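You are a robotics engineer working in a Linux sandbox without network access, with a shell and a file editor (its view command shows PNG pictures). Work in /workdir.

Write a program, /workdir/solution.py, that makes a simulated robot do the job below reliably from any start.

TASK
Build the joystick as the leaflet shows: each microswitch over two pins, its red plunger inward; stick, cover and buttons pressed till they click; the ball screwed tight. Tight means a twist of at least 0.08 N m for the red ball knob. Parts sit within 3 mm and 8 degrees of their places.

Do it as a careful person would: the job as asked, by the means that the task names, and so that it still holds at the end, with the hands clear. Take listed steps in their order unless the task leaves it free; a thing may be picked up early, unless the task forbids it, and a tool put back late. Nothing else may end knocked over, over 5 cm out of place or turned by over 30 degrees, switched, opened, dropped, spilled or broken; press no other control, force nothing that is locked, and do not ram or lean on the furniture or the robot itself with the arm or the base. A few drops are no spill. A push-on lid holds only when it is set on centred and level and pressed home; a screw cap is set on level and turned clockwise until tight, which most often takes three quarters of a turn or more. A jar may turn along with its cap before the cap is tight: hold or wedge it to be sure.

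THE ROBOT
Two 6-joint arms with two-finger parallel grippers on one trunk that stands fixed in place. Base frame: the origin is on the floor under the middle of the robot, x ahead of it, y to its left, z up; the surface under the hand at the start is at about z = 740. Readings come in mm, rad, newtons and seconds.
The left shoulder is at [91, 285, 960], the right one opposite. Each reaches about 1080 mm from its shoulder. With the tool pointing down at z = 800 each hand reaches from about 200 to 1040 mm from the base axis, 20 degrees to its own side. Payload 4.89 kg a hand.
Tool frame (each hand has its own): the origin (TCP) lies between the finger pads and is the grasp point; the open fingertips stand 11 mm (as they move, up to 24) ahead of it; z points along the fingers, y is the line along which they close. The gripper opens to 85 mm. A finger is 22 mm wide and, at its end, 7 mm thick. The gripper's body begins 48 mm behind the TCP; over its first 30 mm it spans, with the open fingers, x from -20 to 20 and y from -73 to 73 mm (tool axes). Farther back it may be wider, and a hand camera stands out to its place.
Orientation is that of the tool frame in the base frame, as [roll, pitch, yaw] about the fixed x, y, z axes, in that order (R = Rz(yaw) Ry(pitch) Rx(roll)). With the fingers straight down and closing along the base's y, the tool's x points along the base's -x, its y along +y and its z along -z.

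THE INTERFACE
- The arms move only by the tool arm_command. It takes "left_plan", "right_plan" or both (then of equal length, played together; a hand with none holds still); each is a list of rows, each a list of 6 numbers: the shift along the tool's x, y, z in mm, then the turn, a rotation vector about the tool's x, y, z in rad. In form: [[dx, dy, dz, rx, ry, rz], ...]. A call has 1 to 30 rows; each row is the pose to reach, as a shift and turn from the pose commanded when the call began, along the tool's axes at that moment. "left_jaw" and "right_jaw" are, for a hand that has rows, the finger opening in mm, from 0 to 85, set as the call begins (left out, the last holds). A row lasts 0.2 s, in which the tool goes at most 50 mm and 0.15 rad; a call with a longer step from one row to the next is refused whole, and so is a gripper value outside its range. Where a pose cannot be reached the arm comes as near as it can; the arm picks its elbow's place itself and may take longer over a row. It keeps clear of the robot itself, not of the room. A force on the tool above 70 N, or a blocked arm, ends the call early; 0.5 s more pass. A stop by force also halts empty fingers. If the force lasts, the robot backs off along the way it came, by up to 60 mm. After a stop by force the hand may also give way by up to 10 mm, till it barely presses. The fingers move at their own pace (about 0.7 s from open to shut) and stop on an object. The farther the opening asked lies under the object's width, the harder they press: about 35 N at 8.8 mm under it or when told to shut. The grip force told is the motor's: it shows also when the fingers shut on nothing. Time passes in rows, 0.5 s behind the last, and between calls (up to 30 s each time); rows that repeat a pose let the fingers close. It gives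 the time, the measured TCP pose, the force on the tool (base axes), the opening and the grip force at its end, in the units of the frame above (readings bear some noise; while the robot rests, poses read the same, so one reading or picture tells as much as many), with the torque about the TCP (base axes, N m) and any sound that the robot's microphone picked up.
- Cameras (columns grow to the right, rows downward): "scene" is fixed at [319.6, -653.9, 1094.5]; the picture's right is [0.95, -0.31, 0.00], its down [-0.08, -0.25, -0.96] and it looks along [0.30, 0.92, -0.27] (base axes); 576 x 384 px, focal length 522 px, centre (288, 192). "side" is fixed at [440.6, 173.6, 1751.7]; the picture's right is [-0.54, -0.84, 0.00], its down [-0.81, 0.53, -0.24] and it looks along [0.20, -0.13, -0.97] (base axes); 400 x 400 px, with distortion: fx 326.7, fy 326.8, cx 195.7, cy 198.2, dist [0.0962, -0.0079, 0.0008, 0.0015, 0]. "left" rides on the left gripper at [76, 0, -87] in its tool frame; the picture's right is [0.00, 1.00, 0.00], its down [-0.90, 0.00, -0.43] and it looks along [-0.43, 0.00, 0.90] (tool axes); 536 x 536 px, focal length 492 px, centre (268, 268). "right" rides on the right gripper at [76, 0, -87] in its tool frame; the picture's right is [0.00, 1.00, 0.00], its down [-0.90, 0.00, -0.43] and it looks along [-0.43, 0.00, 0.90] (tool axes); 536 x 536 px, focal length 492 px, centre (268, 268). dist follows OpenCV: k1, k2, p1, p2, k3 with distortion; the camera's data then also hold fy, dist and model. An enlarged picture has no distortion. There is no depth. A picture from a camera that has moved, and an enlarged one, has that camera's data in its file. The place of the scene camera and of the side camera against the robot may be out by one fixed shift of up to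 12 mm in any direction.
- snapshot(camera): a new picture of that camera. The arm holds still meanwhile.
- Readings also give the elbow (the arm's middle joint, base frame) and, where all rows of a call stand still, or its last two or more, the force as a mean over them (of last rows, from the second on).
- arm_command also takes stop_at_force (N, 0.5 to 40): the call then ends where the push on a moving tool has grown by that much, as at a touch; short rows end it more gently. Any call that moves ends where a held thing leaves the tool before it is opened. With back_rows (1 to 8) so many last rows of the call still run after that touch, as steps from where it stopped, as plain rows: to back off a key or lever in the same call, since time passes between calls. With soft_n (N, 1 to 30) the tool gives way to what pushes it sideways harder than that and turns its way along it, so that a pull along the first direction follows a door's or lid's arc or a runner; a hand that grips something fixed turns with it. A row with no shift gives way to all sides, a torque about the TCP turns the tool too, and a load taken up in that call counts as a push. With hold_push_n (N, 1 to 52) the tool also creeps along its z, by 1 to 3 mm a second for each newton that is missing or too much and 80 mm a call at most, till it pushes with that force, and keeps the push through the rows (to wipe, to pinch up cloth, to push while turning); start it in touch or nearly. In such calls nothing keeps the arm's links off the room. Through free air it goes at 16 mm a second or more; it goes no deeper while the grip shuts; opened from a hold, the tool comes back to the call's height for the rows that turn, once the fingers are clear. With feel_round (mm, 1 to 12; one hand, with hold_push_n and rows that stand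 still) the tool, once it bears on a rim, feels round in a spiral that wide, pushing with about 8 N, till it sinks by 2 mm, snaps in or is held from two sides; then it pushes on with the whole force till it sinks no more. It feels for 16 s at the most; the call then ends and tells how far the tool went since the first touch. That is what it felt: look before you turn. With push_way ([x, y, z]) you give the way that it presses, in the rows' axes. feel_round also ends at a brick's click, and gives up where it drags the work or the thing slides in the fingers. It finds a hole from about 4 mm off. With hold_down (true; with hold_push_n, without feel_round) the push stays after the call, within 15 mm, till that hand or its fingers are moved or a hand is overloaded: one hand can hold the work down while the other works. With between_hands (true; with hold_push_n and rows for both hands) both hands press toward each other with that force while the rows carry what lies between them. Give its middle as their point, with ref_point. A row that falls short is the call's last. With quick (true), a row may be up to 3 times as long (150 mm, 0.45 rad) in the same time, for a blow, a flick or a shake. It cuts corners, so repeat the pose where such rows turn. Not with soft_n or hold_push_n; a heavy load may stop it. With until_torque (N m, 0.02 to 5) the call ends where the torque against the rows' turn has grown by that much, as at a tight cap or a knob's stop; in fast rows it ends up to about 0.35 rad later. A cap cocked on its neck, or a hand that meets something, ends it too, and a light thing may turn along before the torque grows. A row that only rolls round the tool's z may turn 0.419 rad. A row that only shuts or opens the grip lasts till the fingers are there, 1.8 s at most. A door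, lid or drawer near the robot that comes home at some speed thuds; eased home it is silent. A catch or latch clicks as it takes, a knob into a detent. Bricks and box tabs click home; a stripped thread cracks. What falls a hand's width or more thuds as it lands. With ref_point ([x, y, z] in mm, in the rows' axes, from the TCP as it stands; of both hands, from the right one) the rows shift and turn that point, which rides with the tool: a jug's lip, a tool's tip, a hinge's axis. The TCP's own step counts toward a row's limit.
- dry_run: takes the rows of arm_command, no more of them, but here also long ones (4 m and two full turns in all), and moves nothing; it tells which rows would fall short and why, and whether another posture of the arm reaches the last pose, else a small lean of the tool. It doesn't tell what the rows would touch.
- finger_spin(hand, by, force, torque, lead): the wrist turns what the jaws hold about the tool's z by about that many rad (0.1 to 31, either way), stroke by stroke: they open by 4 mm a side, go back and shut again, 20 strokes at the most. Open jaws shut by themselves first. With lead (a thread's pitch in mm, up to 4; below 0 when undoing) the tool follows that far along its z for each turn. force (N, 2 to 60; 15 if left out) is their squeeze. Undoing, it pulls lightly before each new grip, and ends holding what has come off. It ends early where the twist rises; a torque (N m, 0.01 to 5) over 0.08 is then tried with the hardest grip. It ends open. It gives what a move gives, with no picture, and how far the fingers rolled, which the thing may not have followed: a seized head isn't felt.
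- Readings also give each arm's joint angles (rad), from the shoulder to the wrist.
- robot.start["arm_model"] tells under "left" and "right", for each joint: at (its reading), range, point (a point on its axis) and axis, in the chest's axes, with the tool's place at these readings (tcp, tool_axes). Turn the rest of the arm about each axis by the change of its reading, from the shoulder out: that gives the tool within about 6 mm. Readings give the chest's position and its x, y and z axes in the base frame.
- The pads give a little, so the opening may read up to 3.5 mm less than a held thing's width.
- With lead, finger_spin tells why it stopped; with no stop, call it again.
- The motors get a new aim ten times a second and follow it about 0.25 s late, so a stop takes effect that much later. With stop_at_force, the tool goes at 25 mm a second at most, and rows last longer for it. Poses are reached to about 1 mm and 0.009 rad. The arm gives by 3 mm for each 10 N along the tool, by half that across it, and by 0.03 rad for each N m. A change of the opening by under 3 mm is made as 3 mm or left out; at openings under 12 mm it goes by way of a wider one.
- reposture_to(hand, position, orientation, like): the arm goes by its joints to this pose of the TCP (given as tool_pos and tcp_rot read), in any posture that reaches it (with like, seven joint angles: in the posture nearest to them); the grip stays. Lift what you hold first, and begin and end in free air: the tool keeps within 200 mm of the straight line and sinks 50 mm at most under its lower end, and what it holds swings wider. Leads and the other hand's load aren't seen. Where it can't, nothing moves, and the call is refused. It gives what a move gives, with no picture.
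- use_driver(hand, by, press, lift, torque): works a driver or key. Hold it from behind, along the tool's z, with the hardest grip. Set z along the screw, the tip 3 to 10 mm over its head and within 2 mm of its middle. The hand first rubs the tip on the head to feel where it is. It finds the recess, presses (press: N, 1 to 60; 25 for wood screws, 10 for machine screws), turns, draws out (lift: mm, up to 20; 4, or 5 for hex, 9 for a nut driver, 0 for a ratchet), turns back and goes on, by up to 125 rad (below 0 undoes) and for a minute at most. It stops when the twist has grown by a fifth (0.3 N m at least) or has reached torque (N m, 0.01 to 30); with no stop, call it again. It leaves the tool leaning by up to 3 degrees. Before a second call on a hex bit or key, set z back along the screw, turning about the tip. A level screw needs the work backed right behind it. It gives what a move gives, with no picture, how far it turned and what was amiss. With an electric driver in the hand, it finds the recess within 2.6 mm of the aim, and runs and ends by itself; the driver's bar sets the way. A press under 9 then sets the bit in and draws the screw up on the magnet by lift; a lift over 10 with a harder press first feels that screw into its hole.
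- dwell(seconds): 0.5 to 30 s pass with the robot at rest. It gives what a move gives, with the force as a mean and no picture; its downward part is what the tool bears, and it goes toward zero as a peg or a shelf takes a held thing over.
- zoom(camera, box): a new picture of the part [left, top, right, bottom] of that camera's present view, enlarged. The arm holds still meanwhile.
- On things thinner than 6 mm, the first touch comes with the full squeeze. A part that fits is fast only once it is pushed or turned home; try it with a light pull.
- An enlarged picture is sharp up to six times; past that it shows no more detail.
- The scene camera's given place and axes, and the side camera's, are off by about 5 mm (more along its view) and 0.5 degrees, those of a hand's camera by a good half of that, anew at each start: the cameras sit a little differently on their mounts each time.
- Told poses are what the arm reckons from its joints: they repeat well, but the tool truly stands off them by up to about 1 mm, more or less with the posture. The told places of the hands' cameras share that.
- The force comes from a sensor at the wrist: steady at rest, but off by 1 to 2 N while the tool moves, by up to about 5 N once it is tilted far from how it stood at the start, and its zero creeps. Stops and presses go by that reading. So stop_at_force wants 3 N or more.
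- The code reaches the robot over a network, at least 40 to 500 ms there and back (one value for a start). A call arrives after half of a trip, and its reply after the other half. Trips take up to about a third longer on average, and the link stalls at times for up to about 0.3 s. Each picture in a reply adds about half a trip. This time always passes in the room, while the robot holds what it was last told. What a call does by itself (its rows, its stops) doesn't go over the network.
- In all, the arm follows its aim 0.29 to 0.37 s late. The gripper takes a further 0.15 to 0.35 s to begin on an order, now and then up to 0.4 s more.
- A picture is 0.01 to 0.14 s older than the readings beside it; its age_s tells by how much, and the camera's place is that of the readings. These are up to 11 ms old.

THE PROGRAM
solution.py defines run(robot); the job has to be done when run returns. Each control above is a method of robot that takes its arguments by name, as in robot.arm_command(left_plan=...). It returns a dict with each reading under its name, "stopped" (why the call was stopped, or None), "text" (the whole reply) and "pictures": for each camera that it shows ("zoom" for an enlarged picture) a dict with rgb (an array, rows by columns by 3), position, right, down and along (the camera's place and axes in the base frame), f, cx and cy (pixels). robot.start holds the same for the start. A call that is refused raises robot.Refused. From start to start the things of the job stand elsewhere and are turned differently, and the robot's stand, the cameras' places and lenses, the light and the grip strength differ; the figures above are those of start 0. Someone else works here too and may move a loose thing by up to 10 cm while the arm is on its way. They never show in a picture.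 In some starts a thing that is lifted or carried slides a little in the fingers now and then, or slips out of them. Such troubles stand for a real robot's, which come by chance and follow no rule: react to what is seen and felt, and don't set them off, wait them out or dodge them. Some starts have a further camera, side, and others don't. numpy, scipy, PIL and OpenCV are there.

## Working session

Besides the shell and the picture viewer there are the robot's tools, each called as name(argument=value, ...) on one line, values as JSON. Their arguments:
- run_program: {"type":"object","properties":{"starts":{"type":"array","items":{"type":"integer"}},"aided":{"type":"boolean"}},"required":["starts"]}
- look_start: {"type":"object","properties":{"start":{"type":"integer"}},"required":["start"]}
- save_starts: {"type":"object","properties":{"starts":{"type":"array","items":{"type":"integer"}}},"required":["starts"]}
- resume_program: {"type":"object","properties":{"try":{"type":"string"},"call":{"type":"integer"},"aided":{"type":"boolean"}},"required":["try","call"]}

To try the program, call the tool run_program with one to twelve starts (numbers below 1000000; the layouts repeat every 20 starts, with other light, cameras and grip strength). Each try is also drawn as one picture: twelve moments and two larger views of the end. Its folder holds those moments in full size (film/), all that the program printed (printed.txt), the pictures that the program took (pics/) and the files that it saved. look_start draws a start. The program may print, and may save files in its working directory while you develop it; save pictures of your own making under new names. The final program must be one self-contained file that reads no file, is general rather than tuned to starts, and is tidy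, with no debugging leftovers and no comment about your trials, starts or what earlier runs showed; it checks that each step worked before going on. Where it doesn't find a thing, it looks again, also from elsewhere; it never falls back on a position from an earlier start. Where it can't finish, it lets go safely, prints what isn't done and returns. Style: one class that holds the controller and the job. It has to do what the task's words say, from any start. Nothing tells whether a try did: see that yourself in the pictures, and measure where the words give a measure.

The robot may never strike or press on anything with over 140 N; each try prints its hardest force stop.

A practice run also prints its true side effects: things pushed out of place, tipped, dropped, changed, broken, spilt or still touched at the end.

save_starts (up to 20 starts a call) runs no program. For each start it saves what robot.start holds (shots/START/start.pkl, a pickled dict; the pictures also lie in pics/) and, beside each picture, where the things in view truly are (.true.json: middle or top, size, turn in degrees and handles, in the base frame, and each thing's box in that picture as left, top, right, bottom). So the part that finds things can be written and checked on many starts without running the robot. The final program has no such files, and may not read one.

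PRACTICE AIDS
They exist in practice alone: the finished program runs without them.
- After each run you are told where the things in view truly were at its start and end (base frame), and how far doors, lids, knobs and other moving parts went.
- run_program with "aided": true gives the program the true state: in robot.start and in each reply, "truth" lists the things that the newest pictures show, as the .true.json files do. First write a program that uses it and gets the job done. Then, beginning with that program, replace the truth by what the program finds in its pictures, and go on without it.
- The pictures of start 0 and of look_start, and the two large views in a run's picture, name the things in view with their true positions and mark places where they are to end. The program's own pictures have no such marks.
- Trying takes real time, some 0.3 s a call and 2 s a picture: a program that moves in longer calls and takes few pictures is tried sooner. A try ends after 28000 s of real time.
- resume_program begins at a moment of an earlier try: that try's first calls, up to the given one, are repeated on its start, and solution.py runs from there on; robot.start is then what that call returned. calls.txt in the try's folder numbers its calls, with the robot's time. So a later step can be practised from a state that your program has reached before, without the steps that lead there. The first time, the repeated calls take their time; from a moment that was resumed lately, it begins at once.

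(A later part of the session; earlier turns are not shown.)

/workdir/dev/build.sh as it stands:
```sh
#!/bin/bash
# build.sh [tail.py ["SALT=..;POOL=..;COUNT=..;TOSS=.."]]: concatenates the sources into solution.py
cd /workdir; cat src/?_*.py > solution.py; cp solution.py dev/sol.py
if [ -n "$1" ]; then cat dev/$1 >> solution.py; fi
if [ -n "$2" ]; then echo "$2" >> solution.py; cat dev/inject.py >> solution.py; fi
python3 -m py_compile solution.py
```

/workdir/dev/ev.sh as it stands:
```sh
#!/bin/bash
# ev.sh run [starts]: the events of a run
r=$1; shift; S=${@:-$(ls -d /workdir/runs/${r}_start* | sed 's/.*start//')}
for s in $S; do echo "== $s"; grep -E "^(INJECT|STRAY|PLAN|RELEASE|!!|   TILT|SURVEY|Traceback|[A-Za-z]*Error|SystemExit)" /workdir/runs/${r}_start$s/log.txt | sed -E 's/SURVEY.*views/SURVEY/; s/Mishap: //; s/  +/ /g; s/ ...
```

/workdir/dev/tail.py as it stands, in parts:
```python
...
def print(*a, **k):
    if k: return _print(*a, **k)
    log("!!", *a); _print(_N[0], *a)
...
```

View /tmp/m.png

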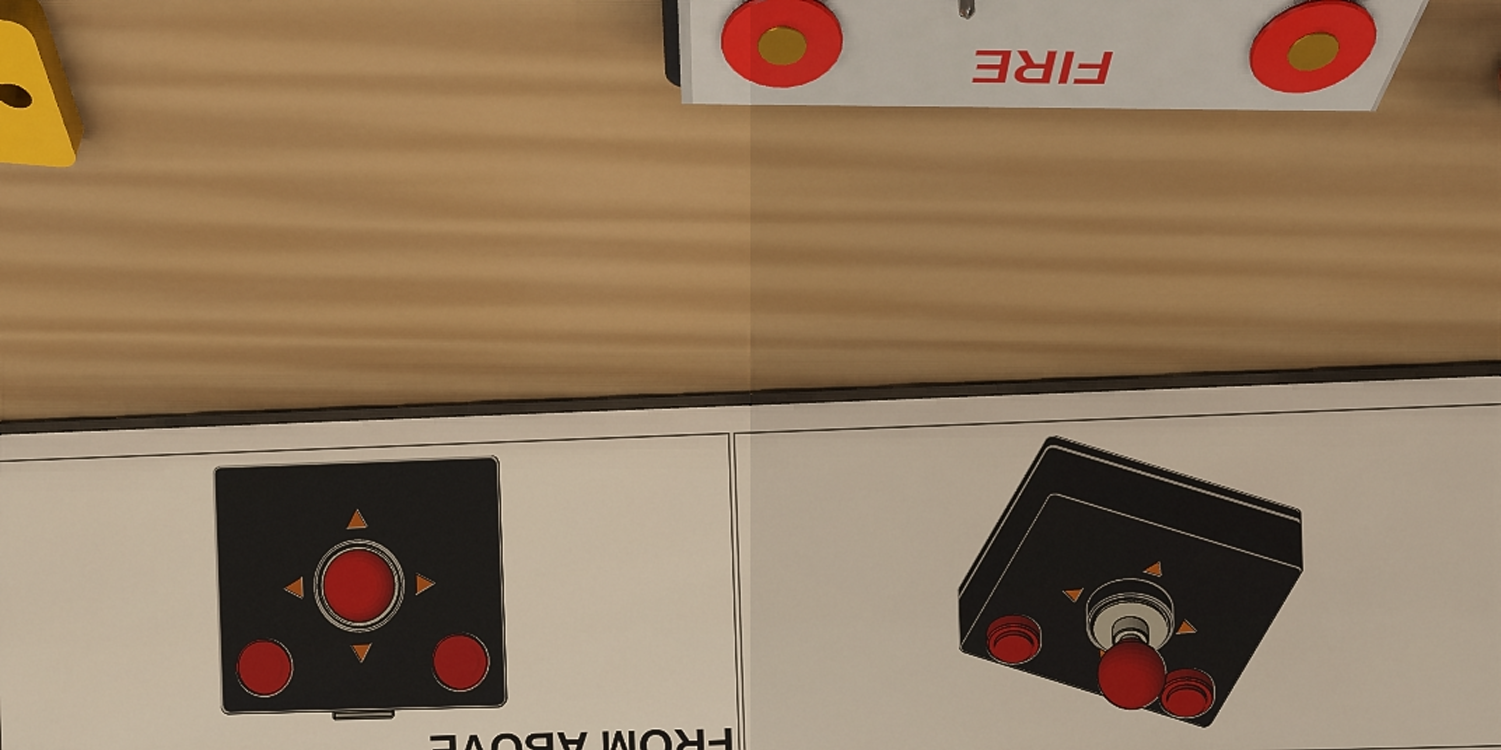

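```bash
cd /workdir; ls runs/003_start10 runs/004_start10 | head -60; ls *.png 2>/dev/null
```

```text
runs/003_start10:
base0.json
base0.png
base1.json
base1.png
base2.json
base2.png
base3.json
base3.png
button0.json
button0.png
button1.json
button1.png
button2.json
button2.png
calls.txt
cover0.json
cover0.png
cover1.json
cover1.png
cover2.json
cover2.png
film
film.png
holder0.json
holder0.png
holder1.json
holder1.png
holder2.json
holder2.png
holder3.json
holder3.png
knob0.json
knob0.png
knob1.json
knob1.png
knob2.json
knob2.png
knob3.json
knob3.png
leaf.json
leaf.png
leafz00.json
leafz00.png
leafz01.json
leafz01.png
leafz02.json
leafz02.png
leafz03.json
leafz03.png
leafz10.json
leafz10.png
leafz11.json
leafz11.png
leafz12.json
leafz12.png
leafz13.json
leafz13.png
leafz20.json
leafz20.png
```

```bash
cd /workdir; python3 - <<'E'
import cv2,numpy as np,glob
f=sorted(glob.glob('runs/003_start10/leafz*.png')); print(len(f))
ims=[cv2.imread(x) for x in f]
rows=[np.hstack(ims[i:i+4]) for i in range(0,len(ims)-len(ims)%4,4)]
im=np.vstack(rows); im=cv2.resize(im,None,fx=0.7,fy=0.7,interpolation=cv2.INTER_AREA)
cv2.imwrite('/tmp/m.png',im); print(im.shape)
E
```

```text
12
(1126, 1501, 3)
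```

View /tmp/m.png

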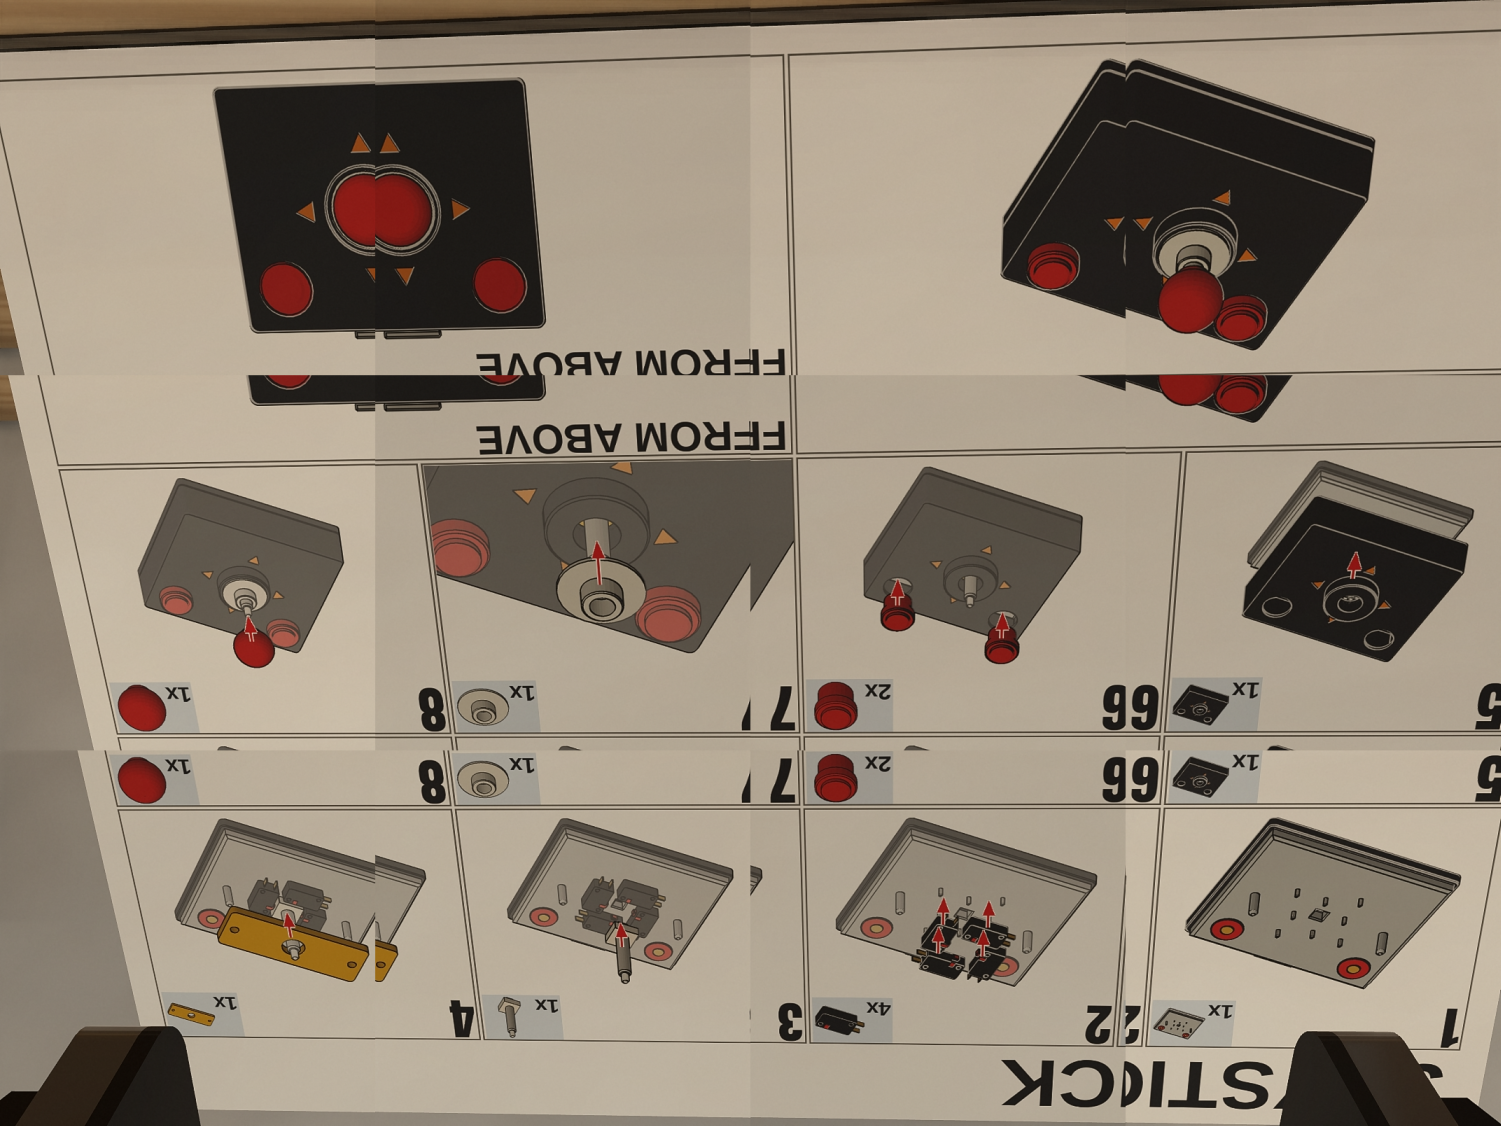

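```bash
cd /workdir; dev/build.sh tail.py "SALT=0;POOL=range(11);COUNT=3;TOSS=0.3"
```

```text
(no output)
```

run_program(starts=[25,37,2,4,7,11], aided=true)

```text
start 25: the program ran to its end; ended at 959 s after 384 calls; force stops 0; side effects: none; picture: runs/020_start25/film.png
truly, at the start (base frame, mm): joystick base middle [653.0, 65.0, 761.0], turned -85.0 degrees; microswitch middle [513.0, -240.0, 745.0], turned 136.0 degrees; microswitch middle [792.0, -57.0, 745.0], turned -63.0 degrees; microswitch middle [557.0, -135.0, 745.0], turned -18.0 degrees; microswitch middle [660.0, -132.0, 745.0], turned -54.0 degrees; yellow gate plate middle [780.0, 221.0, 744.0], turned -95.0 degrees; white dust washer middle [604.0, -212.0, 746.0], turned 130.0 degrees; steel stick middle [515.0, -6.0, 778.0], turned -24.0 degrees; joystick cover middle [602.0, 248.0, 764.0], turned 108.0 degrees; red fire button middle [484.0, 79.0, 755.0], turned 32.0 degrees; red fire button middle [768.0, 113.0, 755.0], turned -63.0 degrees; red ball knob middle [780.0, 16.0, 758.0], turned -138.0 degrees; black memory pack middle [625.0, -295.0, 753.0], turned -4.0 degrees; joystick leaflet middle [949.0, 99.0, 873.0], turned -91.0 degrees; white mailer left inner wall middle [595.0, -391.0, 741.0], turned to 0.0 degrees (shut 90.0, open 0.0); white mailer left wall top middle [595.0, -420.0, 741.0], turned to 0.0 degrees (shut 90.0, open 0.0)
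truly, at the end (base frame, mm): joystick base middle [653.0, 65.0, 761.0], turned -85.0 degrees; microswitch middle [659.0, 85.0, 766.0], turned -174.0 degrees; microswitch middle [631.0, 73.0, 766.0], turned -85.0 degrees; microswitch middle [644.0, 44.0, 766.0], turned 3.0 degrees; microswitch middle [672.0, 57.0, 766.0], turned 95.0 degrees; yellow gate plate middle [651.0, 64.0, 775.0], turned 95.0 degrees; white dust washer middle [651.0, 65.0, 806.0], turned 165.0 degrees; steel stick middle [651.0, 65.0, 791.0], turned 1.0 degrees; joystick cover middle [651.0, 65.0, 776.0], turned -85.0 degrees; red fire button middle [685.0, 116.0, 785.0], turned 36.0 degrees; red fire button middle [693.0, 20.0, 785.0], turned 169.0 degrees; red ball knob middle [651.0, 65.0, 837.0], turned -151.0 degrees; pink stick holder middle [663.0, -64.0, 747.0], turned -90.0 degrees; white mailer left front ear middle [513.0, -455.0, 741.0], turned to -0.0 degrees (shut 90.0, open 0.0); white mailer front wall middle [512.0, -570.0, 741.0], turned to 0.0 degrees (shut 90.0, open 0.0); white mailer left outer wall middle [595.0, -450.0, 741.0], turned to -0.0 degrees (shut 90.0, open 0.0)
truly, parts that move: white mailer left inner wall turns from 90 (shut) to 0 (open) degrees: 0 at the start, 0 to 0 on the way, 0 at the end; white mailer left wall top turns from 90 (shut) to 0 (open) degrees: 0 at the start, 0 to 0 on the way, 0 at the end; white mailer left front ear turns from 90 (shut) to 0 (open) degrees: -0 at the start, -0 to -0 on the way, -0 at the end; white mailer front wall turns from 90 (shut) to 0 (open) degrees: 0 at the start, 0 to 0 on the way, 0 at the end; white mailer left outer wall turns from 90 (shut) to 0 (open) degrees: -0 at the start, -0 to -0 on the way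, -0 at the end; white mailer left back ear turns from 90 (shut) to 0 (open) degrees: 0 at the start, 0 to 0 on the way, 0 at the end; white mailer left lid wing turns from 90 (shut) to 0 (open) degrees: 0 at the start, 0 to 0 on the way, 0 at the end
29 Mishap: the switch slipped out.
126 Mishap: the switch slipped out.
241 Mishap: the button slipped out.
384 built 11 calls 384 t 959.1 wall 865 MB 533

start 37: the program ran to its end; ended at 1316 s after 516 calls; force stops 0; side effects: none; picture: runs/020_start37/film.png
truly, at the start (base frame, mm): joystick base middle [632.0, -69.0, 761.0], turned -100.0 degrees; microswitch middle [586.0, -275.0, 745.0], turned -174.0 degrees; microswitch middle [462.0, -4.0, 745.0], turned 117.0 degrees; microswitch middle [471.0, -71.0, 745.0], turned 110.0 degrees; microswitch middle [740.0, -165.0, 745.0], turned 89.0 degrees; yellow gate plate middle [769.0, -34.0, 744.0], turned -104.0 degrees; white dust washer middle [700.0, -348.0, 746.0], turned -51.0 degrees; steel stick middle [585.0, -335.0, 778.0], turned -100.0 degrees; joystick cover middle [584.0, 163.0, 764.0], turned 176.0 degrees; red fire button middle [780.0, 84.0, 755.0], turned 50.0 degrees; red fire button middle [729.0, 71.0, 755.0], turned -10.0 degrees; red ball knob middle [497.0, -212.0, 758.0], turned 88.0 degrees; black memory pack middle [625.0, -445.0, 753.0], turned -4.0 degrees; white mailer left inner wall middle [595.0, -541.0, 741.0], turned to 0.0 degrees (shut 90.0, open 0.0); white mailer left wall top middle [595.0, -570.0, 741.0], turned to 0.0 degrees (shut 90.0, open 0.0); pink stick holder middle [663.0, -214.0, 747.0], turned -90.0 degrees
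truly, at the end (base frame, mm): joystick base middle [632.0, -70.0, 761.0], turned -100.0 degrees; microswitch middle [612.0, -57.0, 766.0], turned -100.0 degrees; microswitch middle [643.0, -52.0, 766.0], turned 169.0 degrees; microswitch middle [648.0, -82.0, 766.0], turned 80.0 degrees; microswitch middle [618.0, -87.0, 766.0], turned -11.0 degrees; yellow gate plate middle [630.0, -70.0, 775.0], turned -100.0 degrees; white dust washer middle [631.0, -69.0, 806.0], turned -34.0 degrees; steel stick middle [630.0, -69.0, 791.0], turned -104.0 degrees; joystick cover middle [630.0, -69.0, 776.0], turned -100.0 degrees; red fire button middle [659.0, -123.0, 785.0], turned 40.0 degrees; red fire button middle [676.0, -29.0, 785.0], turned -15.0 degrees; red ball knob middle [630.0, -69.0, 837.0], turned 103.0 degrees; pink stick holder middle [663.0, -214.0, 747.0], turned -90.0 degrees; joystick leaflet middle [962.0, -41.0, 873.0], turned -100.0 degrees; black memory pack middle [625.0, -445.0, 753.0], turned -4.0 degrees
truly, parts that move: white mailer left inner wall turns from 90 (shut) to 0 (open) degrees: 0 at the start, 0 to 0 on the way, 0 at the end; white mailer left wall top turns from 90 (shut) to 0 (open) degrees: 0 at the start, 0 to 0 on the way, 0 at the end; white mailer left front ear turns from 90 (shut) to 0 (open) degrees: -0 at the start, -0 to -0 on the way, -0 at the end
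56 Mishap: the switch slipped out.
171 Mishap: the plate is not where it was.
188 Mishap: the plate slipped out.
256 Mishap: the cover slipped out.
285 Mishap: the fingers missed the cover.
364 Mishap: the button slipped out.
516 built 11 calls 516 t 1316.1 wall 1112 MB 467

start 2: the program ran to its end; ended at 1028 s after 407 calls; force stops 0; side effects: none; picture: runs/020_start2/film.png
truly, at the start (base frame, mm): joystick base middle [538.0, 21.0, 761.0], turned -171.0 degrees; microswitch middle [562.0, -211.0, 745.0], turned 179.0 degrees; microswitch middle [403.0, -270.0, 745.0], turned -34.0 degrees; microswitch middle [699.0, -2.0, 745.0], turned 58.0 degrees; microswitch middle [636.0, -306.0, 745.0], turned 37.0 degrees; yellow gate plate middle [691.0, -175.0, 744.0], turned 86.0 degrees; white dust washer middle [584.0, 157.0, 746.0], turned 137.0 degrees; steel stick middle [480.0, -229.0, 778.0], turned -27.0 degrees; joystick cover middle [476.0, 179.0, 764.0], turned -89.0 degrees; red fire button middle [695.0, 172.0, 755.0], turned 16.0 degrees; red fire button middle [771.0, 239.0, 755.0], turned 33.0 degrees; red ball knob middle [660.0, -75.0, 758.0], turned -45.0 degrees; pink stick holder middle [613.0, -164.0, 747.0], turned -90.0 degrees; brass thumb nut middle [550.0, 563.0, 746.0], turned 90.0 degrees; brass thumb nut middle [612.0, 563.0, 746.0], turned 90.0 degrees; holding bar middle [640.0, 627.0, 758.0], turned -90.0 degrees
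truly, at the end (base frame, mm): joystick base middle [538.0, 21.0, 761.0], turned -171.0 degrees; microswitch middle [543.0, 43.0, 766.0], turned -173.0 degrees; microswitch middle [531.0, 2.0, 766.0], turned 7.0 degrees; microswitch middle [558.0, 17.0, 766.0], turned 98.0 degrees; microswitch middle [516.0, 29.0, 766.0], turned -81.0 degrees; yellow gate plate middle [537.0, 23.0, 775.0], turned 8.0 degrees; white dust washer middle [538.0, 23.0, 806.0], turned -153.0 degrees; steel stick middle [537.0, 23.0, 791.0], turned 5.0 degrees; joystick cover middle [537.0, 23.0, 776.0], turned -171.0 degrees; red fire button middle [590.0, -8.0, 785.0], turned 9.0 degrees; red fire button middle [495.0, -22.0, 785.0], turned -3.0 degrees; red ball knob middle [537.0, 23.0, 837.0], turned -139.0 degrees; pink stick holder middle [613.0, -164.0, 747.0], turned -90.0 degrees; brass thumb nut middle [550.0, 563.0, 746.0], turned 90.0 degrees; brass thumb nut middle [612.0, 563.0, 746.0], turned 90.0 degrees; holding bar middle [640.0, 627.0, 758.0], turned -90.0 degrees
truly, parts that move: white mailer left inner wall turns from 90 (shut) to 0 (open) degrees: 0 at the start, 0 to 0 on the way, 0 at the end; white mailer left wall top turns from 90 (shut) to 0 (open) degrees: 0 at the start, 0 to 0 on the way, 0 at the end; white mailer left outer wall turns from 90 (shut) to 0 (open) degrees: -0 at the start, -0 to -0 on the way, -0 at the end
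72 Mishap: the switch slipped out.
255 Mishap: the washer slipped out.
323 Mishap: the ball slipped out.
407 built 11 calls 407 t 1028.1 wall 894 MB 454

start 4: the program ran to its end; ended at 1042 s after 445 calls; force stops 0; side effects: none; picture: runs/020_start4/film.png
truly, at the start (base frame, mm): joystick base middle [504.0, 52.0, 761.0], turned 96.0 degrees; microswitch middle [522.0, -133.0, 745.0], turned -121.0 degrees; microswitch middle [392.0, -105.0, 745.0], turned 83.0 degrees; microswitch middle [383.0, -212.0, 745.0], turned -76.0 degrees; microswitch middle [402.0, 206.0, 745.0], turned 5.0 degrees; yellow gate plate middle [655.0, 127.0, 744.0], turned -73.0 degrees; white dust washer middle [460.0, -181.0, 746.0], turned 120.0 degrees; steel stick middle [401.0, 11.0, 778.0], turned 105.0 degrees; joystick cover middle [539.0, 289.0, 764.0], turned 79.0 degrees; red fire button middle [585.0, -132.0, 755.0], turned -111.0 degrees; red fire button middle [552.0, 172.0, 755.0], turned 61.0 degrees; red ball knob middle [478.0, -62.0, 758.0], turned 161.0 degrees; white mailer left back ear middle [577.0, -455.0, 741.0], turned to 0.0 degrees (shut 90.0, open 0.0); white mailer left wall top middle [495.0, -420.0, 741.0], turned to 0.0 degrees (shut 90.0, open 0.0); white mailer left outer wall middle [495.0, -450.0, 741.0], turned to -0.0 degrees (shut 90.0, open 0.0); white mailer left inner wall middle [495.0, -391.0, 741.0], turned to 0.0 degrees (shut 90.0, open 0.0)
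truly, at the end (base frame, mm): joystick base middle [504.0, 52.0, 761.0], turned 96.0 degrees; microswitch middle [513.0, 73.0, 766.0], turned -176.0 degrees; microswitch middle [498.0, 32.0, 766.0], turned 6.0 degrees; microswitch middle [526.0, 45.0, 766.0], turned 96.0 degrees; microswitch middle [485.0, 60.0, 766.0], turned -84.0 degrees; yellow gate plate middle [506.0, 52.0, 775.0], turned -84.0 degrees; white dust washer middle [506.0, 53.0, 806.0], turned 141.0 degrees; steel stick middle [506.0, 52.0, 791.0], turned 2.0 degrees; joystick cover middle [506.0, 52.0, 776.0], turned 96.0 degrees; red fire button middle [473.0, 1.0, 785.0], turned -91.0 degrees; red fire button middle [463.0, 96.0, 785.0], turned 35.0 degrees; red ball knob middle [506.0, 52.0, 837.0], turned -24.0 degrees; pink stick holder middle [563.0, -64.0, 747.0], turned -90.0 degrees; joystick leaflet middle [838.0, 111.0, 873.0], turned -98.0 degrees; black memory pack middle [525.0, -295.0, 753.0], turned -4.0 degrees
truly, parts that move: white mailer left back ear turns from 90 (shut) to 0 (open) degrees: 0 at the start, 0 to 0 on the way, 0 at the end; white mailer left wall top turns from 90 (shut) to 0 (open) degrees: 0 at the start, 0 to 0 on the way, 0 at the end; white mailer left outer wall turns from 90 (shut) to 0 (open) degrees: -0 at the start, -0 to -0 on the way, -0 at the end; white mailer left inner wall turns from 90 (shut) to 0 (open) degrees: 0 at the start, 0 to 0 on the way, 0 at the end; white mailer left front ear turns from 90 (shut) to 0 (open) degrees: -0 at the start, -0 to -0 on the way, -0 at the end; white mailer front wall turns from 90 (shut) to 0 (open) degrees: 0 at the start, 0 to 0 on the way, 0 at the end; white mailer left lid wing turns from 90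 (shut) to 0 (open) degrees: 0 at the start, 0 to 0 on the way, 0 at the end; white mailer lid turns from 90 (shut) to 0 (open) degrees: -0 at the start, -0 to -0 on the way, -0 at the end
108 Mishap: the stick slipped out.
234 Mishap: the button slipped out.
378 Mishap: the ball slipped out.
445 built 11 calls 445 t 1042.3 wall 942 MB 502

start 7: the program ran to its end; ended at 1057 s after 452 calls; force stops 0; side effects: none; picture: runs/020_start7/film.png
truly, at the start (base frame, mm): joystick base middle [610.0, 110.0, 761.0], turned -90.0 degrees; microswitch middle [504.0, 120.0, 745.0], turned -110.0 degrees; microswitch middle [559.0, -169.0, 745.0], turned -32.0 degrees; microswitch middle [483.0, 231.0, 745.0], turned -102.0 degrees; microswitch middle [728.0, -28.0, 745.0], turned 55.0 degrees; yellow gate plate middle [764.0, 104.0, 744.0], turned -84.0 degrees; white dust washer middle [543.0, -109.0, 746.0], turned 91.0 degrees; steel stick middle [783.0, -113.0, 778.0], turned -150.0 degrees; joystick cover middle [657.0, 405.0, 764.0], turned 141.0 degrees; red fire button middle [569.0, 250.0, 755.0], turned 150.0 degrees; red fire button middle [811.0, 334.0, 755.0], turned 180.0 degrees; red ball knob middle [698.0, -104.0, 758.0], turned -135.0 degrees; pink stick holder middle [663.0, -14.0, 747.0], turned -90.0 degrees; black memory pack middle [625.0, -245.0, 753.0], turned -4.0 degrees; white mailer left inner wall middle [595.0, -341.0, 741.0], turned to 0.0 degrees (shut 90.0, open 0.0); white mailer left wall top middle [595.0, -370.0, 741.0], turned to 0.0 degrees (shut 90.0, open 0.0)
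truly, at the end (base frame, mm): joystick base middle [611.0, 109.0, 761.0], turned -90.0 degrees; microswitch middle [588.0, 118.0, 766.0], turned -90.0 degrees; microswitch middle [599.0, 89.0, 766.0], turned -2.0 degrees; microswitch middle [618.0, 129.0, 766.0], turned -180.0 degrees; microswitch middle [629.0, 99.0, 766.0], turned 91.0 degrees; yellow gate plate middle [609.0, 108.0, 775.0], turned -90.0 degrees; white dust washer middle [609.0, 109.0, 806.0], turned 103.0 degrees; steel stick middle [609.0, 109.0, 791.0], turned -94.0 degrees; joystick cover middle [609.0, 109.0, 776.0], turned -90.0 degrees; red fire button middle [646.0, 157.0, 785.0], turned 121.0 degrees; red fire button middle [647.0, 61.0, 785.0], turned 165.0 degrees; red ball knob middle [609.0, 109.0, 837.0], turned -124.0 degrees; pink stick holder middle [663.0, -14.0, 747.0], turned -90.0 degrees; joystick leaflet middle [969.0, 133.0, 873.0], turned -98.0 degrees; black memory pack middle [625.0, -245.0, 753.0], turned -4.0 degrees
truly, parts that move: white mailer left inner wall turns from 90 (shut) to 0 (open) degrees: 0 at the start, 0 to 0 on the way, 0 at the end; white mailer left wall top turns from 90 (shut) to 0 (open) degrees: 0 at the start, 0 to 0 on the way, 0 at the end; white mailer front wall turns from 90 (shut) to 0 (open) degrees: 0 at the start, 0 to 0 on the way, 0 at the end; white mailer left front ear turns from 90 (shut) to 0 (open) degrees: -0 at the start, -0 to -0 on the way, -0 at the end; white mailer left outer wall turns from 90 (shut) to 0 (open) degrees: -0 at the start, -0 to -0 on the way, -0 at the end; white mailer left back ear turns from 90 (shut) to 0 (open) degrees: 0 at the start, 0 to 0 on the way, 0 at the end; white mailer left lid wing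 turns from 90 (shut) to 0 (open) degrees: 0 at the start, 0 to 0 on the way, 0 at the end
73 Mishap: the switch slipped out.
128 Mishap: the switch slipped out.
234 Mishap: the plate slipped out.
289 Mishap: the cover slipped out.
452 built 11 calls 452 t 1056.7 wall 997 MB 508

start 11: the program ran to its end; ended at 1542 s after 629 calls; force stops 0; side effects: none; picture: runs/020_start11/film.png
truly, at the start (base frame, mm): joystick base middle [703.0, -22.0, 761.0], turned -75.0 degrees; microswitch middle [654.0, -147.0, 745.0], turned 86.0 degrees; microswitch middle [564.0, -86.0, 745.0], turned -123.0 degrees; microswitch middle [817.0, -199.0, 745.0], turned -11.0 degrees; microswitch middle [519.0, -229.0, 745.0], turned -135.0 degrees; yellow gate plate middle [593.0, 99.0, 744.0], turned 1.0 degrees; white dust washer middle [625.0, -202.0, 746.0], turned -95.0 degrees; steel stick middle [568.0, -169.0, 778.0], turned -136.0 degrees; joystick cover middle [634.0, 245.0, 764.0], turned -59.0 degrees; red fire button middle [848.0, 96.0, 755.0], turned 73.0 degrees; red fire button middle [771.0, 233.0, 755.0], turned 91.0 degrees; red ball knob middle [767.0, 176.0, 758.0], turned 139.0 degrees; black memory pack middle [675.0, -395.0, 753.0], turned -4.0 degrees; pink stick holder middle [713.0, -164.0, 747.0], turned -90.0 degrees; white mailer left inner wall middle [645.0, -491.0, 741.0], turned to 0.0 degrees (shut 90.0, open 0.0); white mailer left wall top middle [645.0, -520.0, 741.0], turned to 0.0 degrees (shut 90.0, open 0.0)
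truly, at the end (base frame, mm): joystick base middle [703.0, -25.0, 761.0], turned -76.0 degrees; microswitch middle [722.0, -30.0, 766.0], turned 104.0 degrees; microswitch middle [679.0, -21.0, 766.0], turned -76.0 degrees; microswitch middle [696.0, -48.0, 766.0], turned 16.0 degrees; microswitch middle [705.0, -4.0, 766.0], turned -166.0 degrees; yellow gate plate middle [701.0, -26.0, 775.0], turned -76.0 degrees; white dust washer middle [701.0, -26.0, 806.0], turned -81.0 degrees; steel stick middle [701.0, -26.0, 791.0], turned -170.0 degrees; joystick cover middle [701.0, -26.0, 776.0], turned -76.0 degrees; red fire button middle [726.0, 30.0, 785.0], turned 73.0 degrees; red fire button middle [749.0, -63.0, 785.0], turned -11.0 degrees; red ball knob middle [701.0, -26.0, 837.0], turned -49.0 degrees; pink stick holder middle [713.0, -164.0, 747.0], turned -90.0 degrees; white mailer left front ear middle [563.0, -555.0, 741.0], turned to -0.0 degrees (shut 90.0, open 0.0); joystick leaflet middle [1002.0, 8.0, 873.0], turned -93.0 degrees; white mailer left inner wall middle [645.0, -491.0, 741.0], turned to 0.0 degrees (shut 90.0, open 0.0)
truly, parts that move: white mailer left inner wall turns from 90 (shut) to 0 (open) degrees: 0 at the start, 0 to 0 on the way, 0 at the end; white mailer left wall top turns from 90 (shut) to 0 (open) degrees: 0 at the start, 0 to 0 on the way, 0 at the end; white mailer left front ear turns from 90 (shut) to 0 (open) degrees: -0 at the start, -0 to -0 on the way, -0 at the end; white mailer left outer wall turns from 90 (shut) to 0 (open) degrees: -0 at the start, -0 to -0 on the way, -0 at the end
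64 Mishap: the switch is not where it was.
158 Mishap: the cover slipped out.
214 Mishap: the button slipped out.
253 Mishap: row 1 steps farther than a row can; nothing moved.
382 Mishap: the ball slipped out.
453 Mishap: the ball does not go in.
513 Mishap: the ball does not go in.
573 Mishap: the ball does not go in.
629 built 11 calls 629 t 1541.7 wall 1281 MB 534
```

```bash
cd /workdir; N=70 dev/ev.sh 020 11 | tail -42; grep -n "PLAN drag" runs/020_start*/log.txt | cut -c1-150; grep -B7 "row 1 steps" runs/020_start11/log.txt | cut -c1-220
```

```text
!! the switch is not where it was.
SURVEY 2 missing {}
INJECT slip cover 1 8
!! the cover slipped out.
SURVEY 10 missing {cover: 1}
STRAY 176 cover [655 199 762] 8s -> [654.5 199.2 763.9] lean 0 sup 0.98
INJECT slip button 7 8
!! the button slipped out.
 TILT red fire button [786.0, 5.0, 753.0] 80
SURVEY 10 missing {button: 1}
STRAY 233 button [750 -59 760] 41s -> [779.6 4.6 774.5] lean 100 sup 0.27
STRAY 240 button [784 6 754] 20s -> [785.4 4.8 753.5] lean 79 sup 0.70
PLAN button lean 79 (left, 27.6, 12, tilt 7)
!! row 1 steps farther than a row can; nothing moved.
RELEASE button lean 41 tool 39 [725 88 786]
 TILT red fire button [712.0, 85.0, 753.0] 82
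SURVEY 10 missing {button: 1}
STRAY 276 button [712 84 754] 48s -> [712.6 84.3 753.2] lean 82 sup 0.69
PLAN button lean 82 (left, 27.6, 12, tilt 7)
RELEASE button lean 8 tool 72 [670 139 768]
STRAY 294 button [672 126 759] 6s -> [671.6 128.7 754.6] lean 0 sup 0.94
INJECT toss ball
!! the ball slipped out.
 TILT red ball knob [720.0, 150.0, 756.0] 61
SURVEY 10 missing {ball: 1}
STRAY 401 ball [720 148 758] 7s -> [720.3 150 756.2] lean 61 sup 0.93
PLAN ball lean 61 (left, 34, 12, tilt 12)
RELEASE ball lean 1 tool 50 [683 196 767]
STRAY 420 ball [685 186 758] 6s -> [684.9 186.1 757.2] lean 0 sup 0.94
!! the ball does not go in.
RELEASE ball lean 0 tool 0 [648 126 773]
SURVEY 10 missing {ball: 1}
STRAY 478 ball [648 124 758] 8s -> [647.9 124.6 756.8] lean 0 sup 0.93
!! the ball does not go in.
RELEASE ball lean 0 tool 0 [648 127 772]
SURVEY 10 missing {ball: 1}
STRAY 538 ball [648 126 758] 6s -> [648.4 125.6 756.9] lean 0 sup 0.94
!! the ball does not go in.
RELEASE ball lean 0 tool 1 [660 126 773]
SURVEY 10 missing {ball: 1}
STRAY 598 ball [660 124 758] 8s -> [659.5 124.9 756.7] lean 0 sup 0.94
!! built 11 calls 629 t 1541.7 wall 1281 MB 534
runs/020_start2/log.txt:320:PLAN drag washer (array([566., 107., 776.]), array([ 2., 30.,  0.])) 2s
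runs/020_start37/log.txt:114:PLAN drag switch (array([ 582., -275.,  775.]), array([-20.,  -2.,  -0.])) 1s
runs/020_start37/log.txt:125:PLAN drag switch (array([ 562., -276.,  775.]), array([-20.,  -2.,  -0.])) 1s
runs/020_start37/log.txt:229:PLAN drag plate (array([729., -90., 773.]), array([ 11., -17.,  -0.])) 1s
247 t543 l arm 6  pos [788.9, 14.1, 807.3] y-159 tilt7 err [0.3, 1.0, -0.3] F [-0.9, -0.5, -0.4] Tz 0.02 gap 39.9  
248 t544 l arm 2  pos [789.1, 13.0, 807.5] y-159 tilt7 err [0.7, 0.8, -0.1] F [-0.9, -0.4, -0.6] Tz 0.02 gap 39.9  
249 t548 l arm 13 {'stop_at_force': 6.0} pos [790.9, 9.3, 769.8] y-159 tilt7 err [0.2, 1.1, -0.0] F [-0.6, -0.4, -0.5] Tz 0.03 gap 39.9  
250 t550 l arm 1 {'left_jaw': 17.6} pos [790.9, 9.3, 769.9] y-159 tilt7 err [0.2, 1.1, 0.1] F [-0.6, -0.3, -0.4] Tz 0.02 gap 27.5  
-- put_down [] wall 476
251 t553 l arm 4  pos [790.7, 8.4, 832.7] y-159 tilt7 err [0.0, 0.2, 0.0] F [-1.1, -0.8, -1.1] Tz 0.03 gap 27.5  
252 t558 l arm 30  pos [725.0, 86.9, 832.1] y-22 tilt39 err [20.4, -23.8, -0.6] F [-0.6, -0.4, -1.5] Tz -0.06 gap 27.5  
!! Mishap: row 1 steps farther than a row can; nothing moved.
```

```bash
cd /workdir; grep -A9 "row 1 steps" runs/020_start11/log.txt | cut -c1-220; grep -E "^25[1-6]" runs/020_start11/calls.txt | cut -c1-400; echo; grep -E "err \[[^]]*[0-9][0-9]\.[0-9][^]]*\]" runs/0{16,18,20}_start*/log.txt | grep -v "stopped\|TOUCH\|hold_push\|fin " | cut -c1-190 | head -20
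```

```text
!! Mishap: row 1 steps farther than a row can; nothing moved.
-- put_down [] wall 483
254 t561 l arm 3  pos [725.4, 86.6, 832.1] y-22 tilt39 err [55.2, -65.1, -0.6] F [-0.5, -0.2, -1.4] Tz -0.04 gap 27.5  
255 t565 l arm 15 {'stop_at_force': 6.0} pos [725.0, 87.5, 785.9] y-22 tilt39 err [-0.4, 0.9, 12.2] F [-2.8, 3.2, -0.9] Tz -0.11 gap 27.5 stopped in row 14 (left hand): TOUCH 
RELEASE button lean 41 tool 39 [725.  88. 786.]
256 t566 l arm 1 {'left_jaw': 35.5} pos [725.1, 87.8, 786.4] y-22 tilt39 err [-0.3, 1.2, 0.5] F [0.1, 2.9, -0.1] Tz -0.03 gap 35.7  
257 t568 l arm 6  pos [730.6, 84.2, 794.7] y-22 tilt39 err [-13.5, 6.6, -16.9] F [-0.8, -0.1, -1.6] Tz -0.05 gap 35.9  
258 t569 l arm 2  pos [728.4, 85.4, 822.7] y-22 tilt38 err [-2.2, 1.2, -47.3] F [-0.9, -0.1, -1.5] Tz -0.07 gap 35.9  
259 t573 l arm 12 {'left_jaw': 85.0, 'right_jaw': 85.0} pos [574.4, 203.3, 1145.1] y-0 tilt15 err [-0.9, -0.4, -0.3] F [-0.8, -0.2, -1.6] Tz -0.03 gap 85.3  
   TILT red fire button [712.0, 85.0, 753.0] 82
251 552.6 s arm_command
252 558.2 s arm_command
253 561.0 s arm_command
254 564.6 s arm_command
255 566.4 s arm_command
256 567.9 s arm_command

runs/016_start25/log.txt:221 t658 l arm 13 {'left_jaw': 85.0} pos [247.9, 515.0, 889.9] y-13 tilt0 err [-9.6, 42.1, -0.1] F [-0.2, 0.4, 1.1] Tz -0.03 gap 85.2  
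runs/016_start25/log.txt:263 t835 l arm 13 {'left_jaw': 85.0} pos [257.3, 486.5, 889.4] y27 tilt0 err [-3.3, 16.9, -0.6] F [-0.2, 0.5, 0.3] Tz 0.01 gap 85.2  
runs/016_start25/log.txt:265 t836 l arm 17 {'left_jaw': 85.0} pos [257.3, 486.6, 889.3] y27 tilt0 err [-57.4, 10.3, -0.7] F [-0.1, 0.4, 0.2] Tz 0.01 gap 85.2  
runs/016_start25/log.txt:305 t999 l arm 13 {'left_jaw': 85.0} pos [247.6, 516.0, 890.0] y-14 tilt0 err [-9.9, 43.1, 0.0] F [0.1, 0.4, 0.2] Tz -0.01 gap 85.2  
runs/016_start25/log.txt:347 t1167 l arm 13 {'left_jaw': 85.0} pos [259.8, 485.6, 890.5] y28 tilt0 err [-2.5, 15.8, 0.5] F [-0.3, 0.5, 0.0] Tz -0.01 gap 85.2  
runs/016_start25/log.txt:349 t1168 l arm 16 {'left_jaw': 85.0} pos [259.8, 485.6, 890.5] y28 tilt0 err [-56.7, 9.5, 0.5] F [-0.4, 0.3, 0.0] Tz -0.01 gap 85.2  
runs/016_start25/log.txt:389 t1329 l arm 13 {'left_jaw': 85.0} pos [247.1, 516.3, 889.5] y-18 tilt0 err [-10.2, 45.2, -0.5] F [-0.3, 0.3, 0.7] Tz 0.0 gap 85.2  
runs/016_start25/log.txt:417 t1443 l arm 13 {'left_jaw': 85.0} pos [262.9, 491.4, 890.4] y35 tilt0 err [-2.1, 12.1, 0.4] F [-0.4, 0.3, 0.5] Tz 0.0 gap 85.2  
runs/016_start25/log.txt:419 t1444 l arm 16 {'left_jaw': 85.0} pos [263.0, 491.5, 890.4] y36 tilt0 err [-56.0, 4.8, 0.4] F [-0.3, 0.3, 0.6] Tz 0.0 gap 85.2  
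runs/020_start11/log.txt:252 t558 l arm 30  pos [725.0, 86.9, 832.1] y-22 tilt39 err [20.4, -23.8, -0.6] F [-0.6, -0.4, -1.5] Tz -0.06 gap 27.5  
runs/020_start11/log.txt:254 t561 l arm 3  pos [725.4, 86.6, 832.1] y-22 tilt39 err [55.2, -65.1, -0.6] F [-0.5, -0.2, -1.4] Tz -0.04 gap 27.5  
runs/020_start11/log.txt:257 t568 l arm 6  pos [730.6, 84.2, 794.7] y-22 tilt39 err [-13.5, 6.6, -16.9] F [-0.8, -0.1, -1.6] Tz -0.05 gap 35.9  
runs/020_start11/log.txt:258 t569 l arm 2  pos [728.4, 85.4, 822.7] y-22 tilt38 err [-2.2, 1.2, -47.3] F [-0.9, -0.1, -1.5] Tz -0.07 gap 35.9  
```

```bash
cd /workdir; sed -n '/STRAY 420/,/does not go in/p' runs/020_start11/log.txt | cut -c1-200 | head -60
```

```text
STRAY 420 ball [685. 186. 758.] 6s -> [684.9 186.1 757.2] lean 0 sup 0.94
425 t976 l arm 12 {'left_jaw': 50.0} pos [685.4, 186.6, 870.0] y-0 tilt0 err [0.5, 0.5, 0.0] F [0.2, -0.2, -1.2] Tz -0.01 gap 50.4  
   fit 426 ball 1  [1.69 0.14 -2.42 | -0.000 0.000 0.000] sup 1.00
427 t978 l arm 1 {'left_jaw': 46.0} pos [685.4, 186.6, 870.0] y0 tilt0 err [0.3, 0.4, 0.0] F [0.1, -0.2, -1.3] Tz -0.01 gap 46.4  
428 t980 l arm 5  pos [684.5, 186.3, 807.3] y0 tilt0 err [-0.6, 0.1, -0.2] F [-0.1, -0.1, -1.2] Tz 0.0 gap 46.4  
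   fit 429 ball 1  [-0.66 0.06 -0.53 | -0.000 -0.000 -0.000] sup 1.00
430 t984 l arm 12 {'stop_at_force': 6.0} pos [684.8, 185.9, 772.2] y0 tilt0 err [-0.3, -0.3, 0.2] F [0.1, 0.0, -1.1] Tz 0.0 gap 46.4  
431 t986 l arm 1 {'left_jaw': 24.0} pos [684.8, 185.8, 772.4] y0 tilt0 err [-0.3, -0.4, 0.4] F [-0.1, 0.0, 1.5] Tz 0.0 gap 33.6  
432 t988 l arm 5  pos [685.8, 186.5, 871.3] y0 tilt0 err [0.7, 0.3, -0.1] F [0.1, 0.1, -2.4] Tz -0.01 gap 33.6  
433 t990 l arm 8  pos [702.6, -25.8, 870.9] y-31 tilt0 err [-0.8, -0.8, -0.5] F [0.0, 0.3, -1.9] Tz 0.0 gap 33.6  
   fit 435 ball 1 held [-0.22 -0.04 0.60 | -0.000 0.000 -0.000] sup 0.96
   fit 434 base 11  [0.56 -2.45 0.49 | 0.000 0.000 -0.009] sup 0.69
-- insert [] wall 822
436 t993 l arm 2  pos [700.7, -26.1, 872.2] y-31 tilt0 err [-0.3, -0.1, 0.8] F [0.4, 0.3, -1.7] Tz 0.0 gap 33.6  
437 t994 l arm 2 {'stop_at_force': 6.0} pos [700.8, -26.2, 865.0] y-31 tilt0 err [-0.2, -0.2, 0.0] F [0.1, 0.3, -1.5] Tz -0.01 gap 33.6  
438 t996 l arm 10 {'stop_at_force': 6.0} pos [700.9, -26.4, 861.6] y-31 tilt0 err [-0.1, -0.4, 10.1] F [0.0, 0.0, -0.3] Tz 0.0 gap 33.6 stopped in row 7 (left hand): TOUCH 
   -> insert 9.11
439 t998 l arm 1  pos [701.1, -26.2, 872.1] y-31 tilt0 err [0.1, -0.2, -0.4] F [0.0, 0.0, -1.9] Tz -0.01 gap 33.6  
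440 t999 l arm 3  pos [701.1, -26.2, 871.9] y-31 tilt0 err [0.1, -0.2, -0.6] F [0.1, 0.0, -2.1] Tz -0.01 gap 33.6  
   fit 442 ball 1 held [-0.07 -0.03 0.11 | -0.000 0.000 -0.000] sup 0.98
   fit 441 base 11  [-0.06 -0.01 0.43 | 0.000 0.000 -0.000] sup 0.73
-- insert [] wall 829
443 t1002 l arm 2 {'stop_at_force': 6.0} pos [701.0, -26.1, 865.9] y-31 tilt0 err [-0.0, -0.1, 0.4] F [0.3, 0.0, -1.7] Tz -0.01 gap 33.6  
444 t1004 l arm 10 {'stop_at_force': 6.0} pos [700.9, -26.4, 861.6] y-31 tilt0 err [-0.1, -0.4, 9.6] F [0.2, 0.2, -0.1] Tz 0.0 gap 33.6 stopped in row 7 (left hand): TOUCH 
   -> insert 8.58
445 t1005 l arm 1  pos [700.9, -26.1, 873.1] y-31 tilt0 err [-0.1, -0.1, 0.1] F [0.0, 0.3, -1.8] Tz -0.01 gap 33.6  
446 t1007 l arm 3  pos [700.9, -26.1, 873.0] y-31 tilt0 err [-0.0, -0.2, -0.0] F [0.0, 0.5, -2.1] Tz -0.01 gap 33.6  
   fit 448 ball 1 held [0.08 0.02 -0.10 | 0.000 -0.000 0.000] sup 1.00
   fit 447 base 11  [-0.10 -0.17 0.13 | 0.000 0.000 0.000] sup 0.72
-- insert [] wall 836
449 t1010 l arm 2 {'stop_at_force': 6.0} pos [701.0, -26.3, 865.1] y-31 tilt0 err [0.1, -0.4, -0.5] F [0.5, 0.0, -1.5] Tz 0.0 gap 33.6  
450 t1011 l arm 2  pos [700.7, -25.3, 864.9] y-31 tilt0 err [-0.1, 0.2, -0.7] F [0.6, 0.1, -1.5] Tz 0.0 gap 33.6  
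451 t1013 l arm 2  pos [699.8, -26.7, 865.1] y-31 tilt0 err [-1.1, -0.7, -0.5] F [0.4, 0.1, -1.8] Tz 0.0 gap 33.6  
452 t1014 l arm 2  pos [700.8, -25.2, 865.1] y-31 tilt0 err [-0.9, 0.1, -0.5] F [0.2, 0.0, -1.8] Tz -0.01 gap 33.6  
453 t1016 l arm 10 {'stop_at_force': 6.0} pos [700.8, -25.3, 861.7] y-31 tilt0 err [-0.9, 0.0, 9.6] F [0.1, 0.1, -0.3] Tz -0.01 gap 33.6 stopped in row 7 (left hand): TOUCH 
   -> insert 8.64
!! Mishap: the ball does not go in.
```

```bash
cd /workdir; awk '/STRAY 478/,0' runs/020_start11/log.txt | grep -E "TOUCH|insert [0-9]|fit .* (base|held)|fin|Mishap" | cut -c1-150 | head -60; echo; for f in runs/0{16,18,20}_start*/log.txt; do awk '/-- fetch \[.ball/{b=1} b&&/-> insert/{printf "%s ",$3}' $f; echo -n "| "; done
```

```text
   fit 493 ball 1 held [-0.01 0.10 0.45 | 0.000 -0.000 0.000] sup 1.00
   fit 492 base 11  [0.21 -0.82 0.79 | 0.000 0.000 -0.010] sup 0.69
496 t1113 l arm 10 {'stop_at_force': 6.0} pos [701.4, -26.1, 861.5] y-31 tilt1 err [-0.5, -0.0, 9.8] F [-0.1, 0.4, -0.4] Tz 0.0 gap 34.0 stopped in ro
   -> insert 8.76
   fit 500 ball 1 held [0.02 0.01 -0.03 | 0.000 -0.000 0.000] sup 1.00
   fit 499 base 11  [0.15 -0.66 0.42 | 0.000 0.000 -0.000] sup 0.72
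505 t1125 l arm 10 {'stop_at_force': 6.0} pos [700.6, -26.3, 861.6] y-31 tilt1 err [-1.0, 0.0, 9.5] F [0.3, 0.1, -0.9] Tz 0.0 gap 34.0 stopped in row 
   -> insert 8.47
   fit 509 ball 1 held [-0.03 -0.00 0.03 | -0.000 0.000 -0.000] sup 0.96
   fit 508 base 11  [-0.23 0.04 -0.04 | 0.000 0.000 0.000] sup 0.73
513 t1135 l arm 10 {'stop_at_force': 6.0} pos [701.6, -26.0, 861.5] y-31 tilt1 err [-0.7, 0.2, 9.4] F [-0.2, 0.1, -0.3] Tz 0.0 gap 34.9 stopped in row
   -> insert 8.38
!! Mishap: the ball does not go in.
517 t1150 l arm 11 {'stop_at_force': 3.0} pos [648.1, 126.9, 772.3] y75 tilt0 err [-0.4, 0.5, 3.3] F [0.0, 0.0, -1.3] Tz 0.01 gap 34.9 stopped in row 
   fit 553 ball 1 held [-0.07 0.00 0.50 | 0.000 0.000 0.000] sup 1.00
   fit 552 base 11  [0.78 -1.80 0.68 | 0.000 0.000 -0.008] sup 0.67
559 t1233 l arm 10 {'stop_at_force': 6.0} pos [700.7, -26.7, 861.6] y-31 tilt1 err [-1.2, -0.3, 9.8] F [-0.1, 0.2, -0.1] Tz -0.01 gap 33.6 stopped in 
   -> insert 8.82
   fit 563 ball 1 held [0.04 0.01 -0.06 | 0.000 -0.000 0.000] sup 1.00
   fit 562 base 11  [-0.15 -0.43 0.31 | 0.000 0.000 -0.002] sup 0.70
565 t1241 l arm 10 {'stop_at_force': 6.0} pos [700.8, -25.9, 861.8] y-31 tilt1 err [-0.7, 0.1, 9.8] F [-0.4, 0.4, -0.2] Tz -0.01 gap 33.6 stopped in r
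   -> insert 8.78
   fit 569 ball 1 held [-0.01 0.00 0.01 | 0.000 0.000 0.000] sup 0.98
   fit 568 base 11  [0.21 -0.12 0.10 | 0.000 0.000 0.000] sup 0.72
573 t1251 l arm 10 {'stop_at_force': 6.0} pos [701.2, -25.9, 861.6] y-31 tilt1 err [-0.9, 0.0, 9.5] F [-0.3, 0.4, -0.2] Tz 0.0 gap 33.6 stopped in row
   -> insert 8.47
!! Mishap: the ball does not go in.
577 t1266 l arm 11 {'stop_at_force': 3.0} pos [660.2, 126.4, 772.6] y75 tilt1 err [-0.2, 0.0, 3.5] F [0.0, 0.5, -0.5] Tz -0.01 gap 33.6 stopped in row
   fit 614 ball 1 held [0.13 0.02 0.42 | 0.000 -0.000 -0.000] sup 1.00
   fit 613 base 11  [0.79 -1.27 0.91 | 0.000 0.000 -0.012] sup 0.69
619 t1354 l arm 10 {'stop_at_force': 6.0} pos [701.6, -25.5, 857.1] y-31 tilt1 err [-0.9, 0.0, 5.6] F [-0.2, 0.1, -0.5] Tz 0.0 gap 34.9 stopped in row
   -> insert 4.57
620 t1424 l fin 0 {'hand': 'left', 'by': 25.0, 'force': 25, 'torque': 0.06, 'lead': 1.0} pos [701.7, -26.3, 855.6] y-171 tilt1 err [-0.8, -0.8, -1.5] 
621 t1491 l fin 0 {'hand': 'left', 'by': 25.0, 'force': 25, 'torque': 0.06, 'lead': 1.0} pos [702.4, -26.7, 855.5] y-171 tilt0 err [0.7, -0.4, -0.1] F
622 t1528 l fin 0 {'hand': 'left', 'by': 25.0, 'force': 25, 'torque': 0.06, 'lead': 1.0} pos [701.5, -26.3, 854.9] y-31 tilt1 err [-0.9, 0.4, -0.6] F 
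   fit 628 base 12  [0.10 -0.82 0.30 | -0.000 -0.000 -0.001] sup 0.83

5.45 | 5.37 | | 4.78 | | | 5.38 | 5.26 | 4.57 | 5.03 | | 5.07 | 5.28 | 4.94 | 9.11 8.58 8.64 8.76 8.47 8.38 8.82 8.78 8.47 4.57 | 4.94 | 4.78 | 5.02 | 5.16 | 5.07 | 
```

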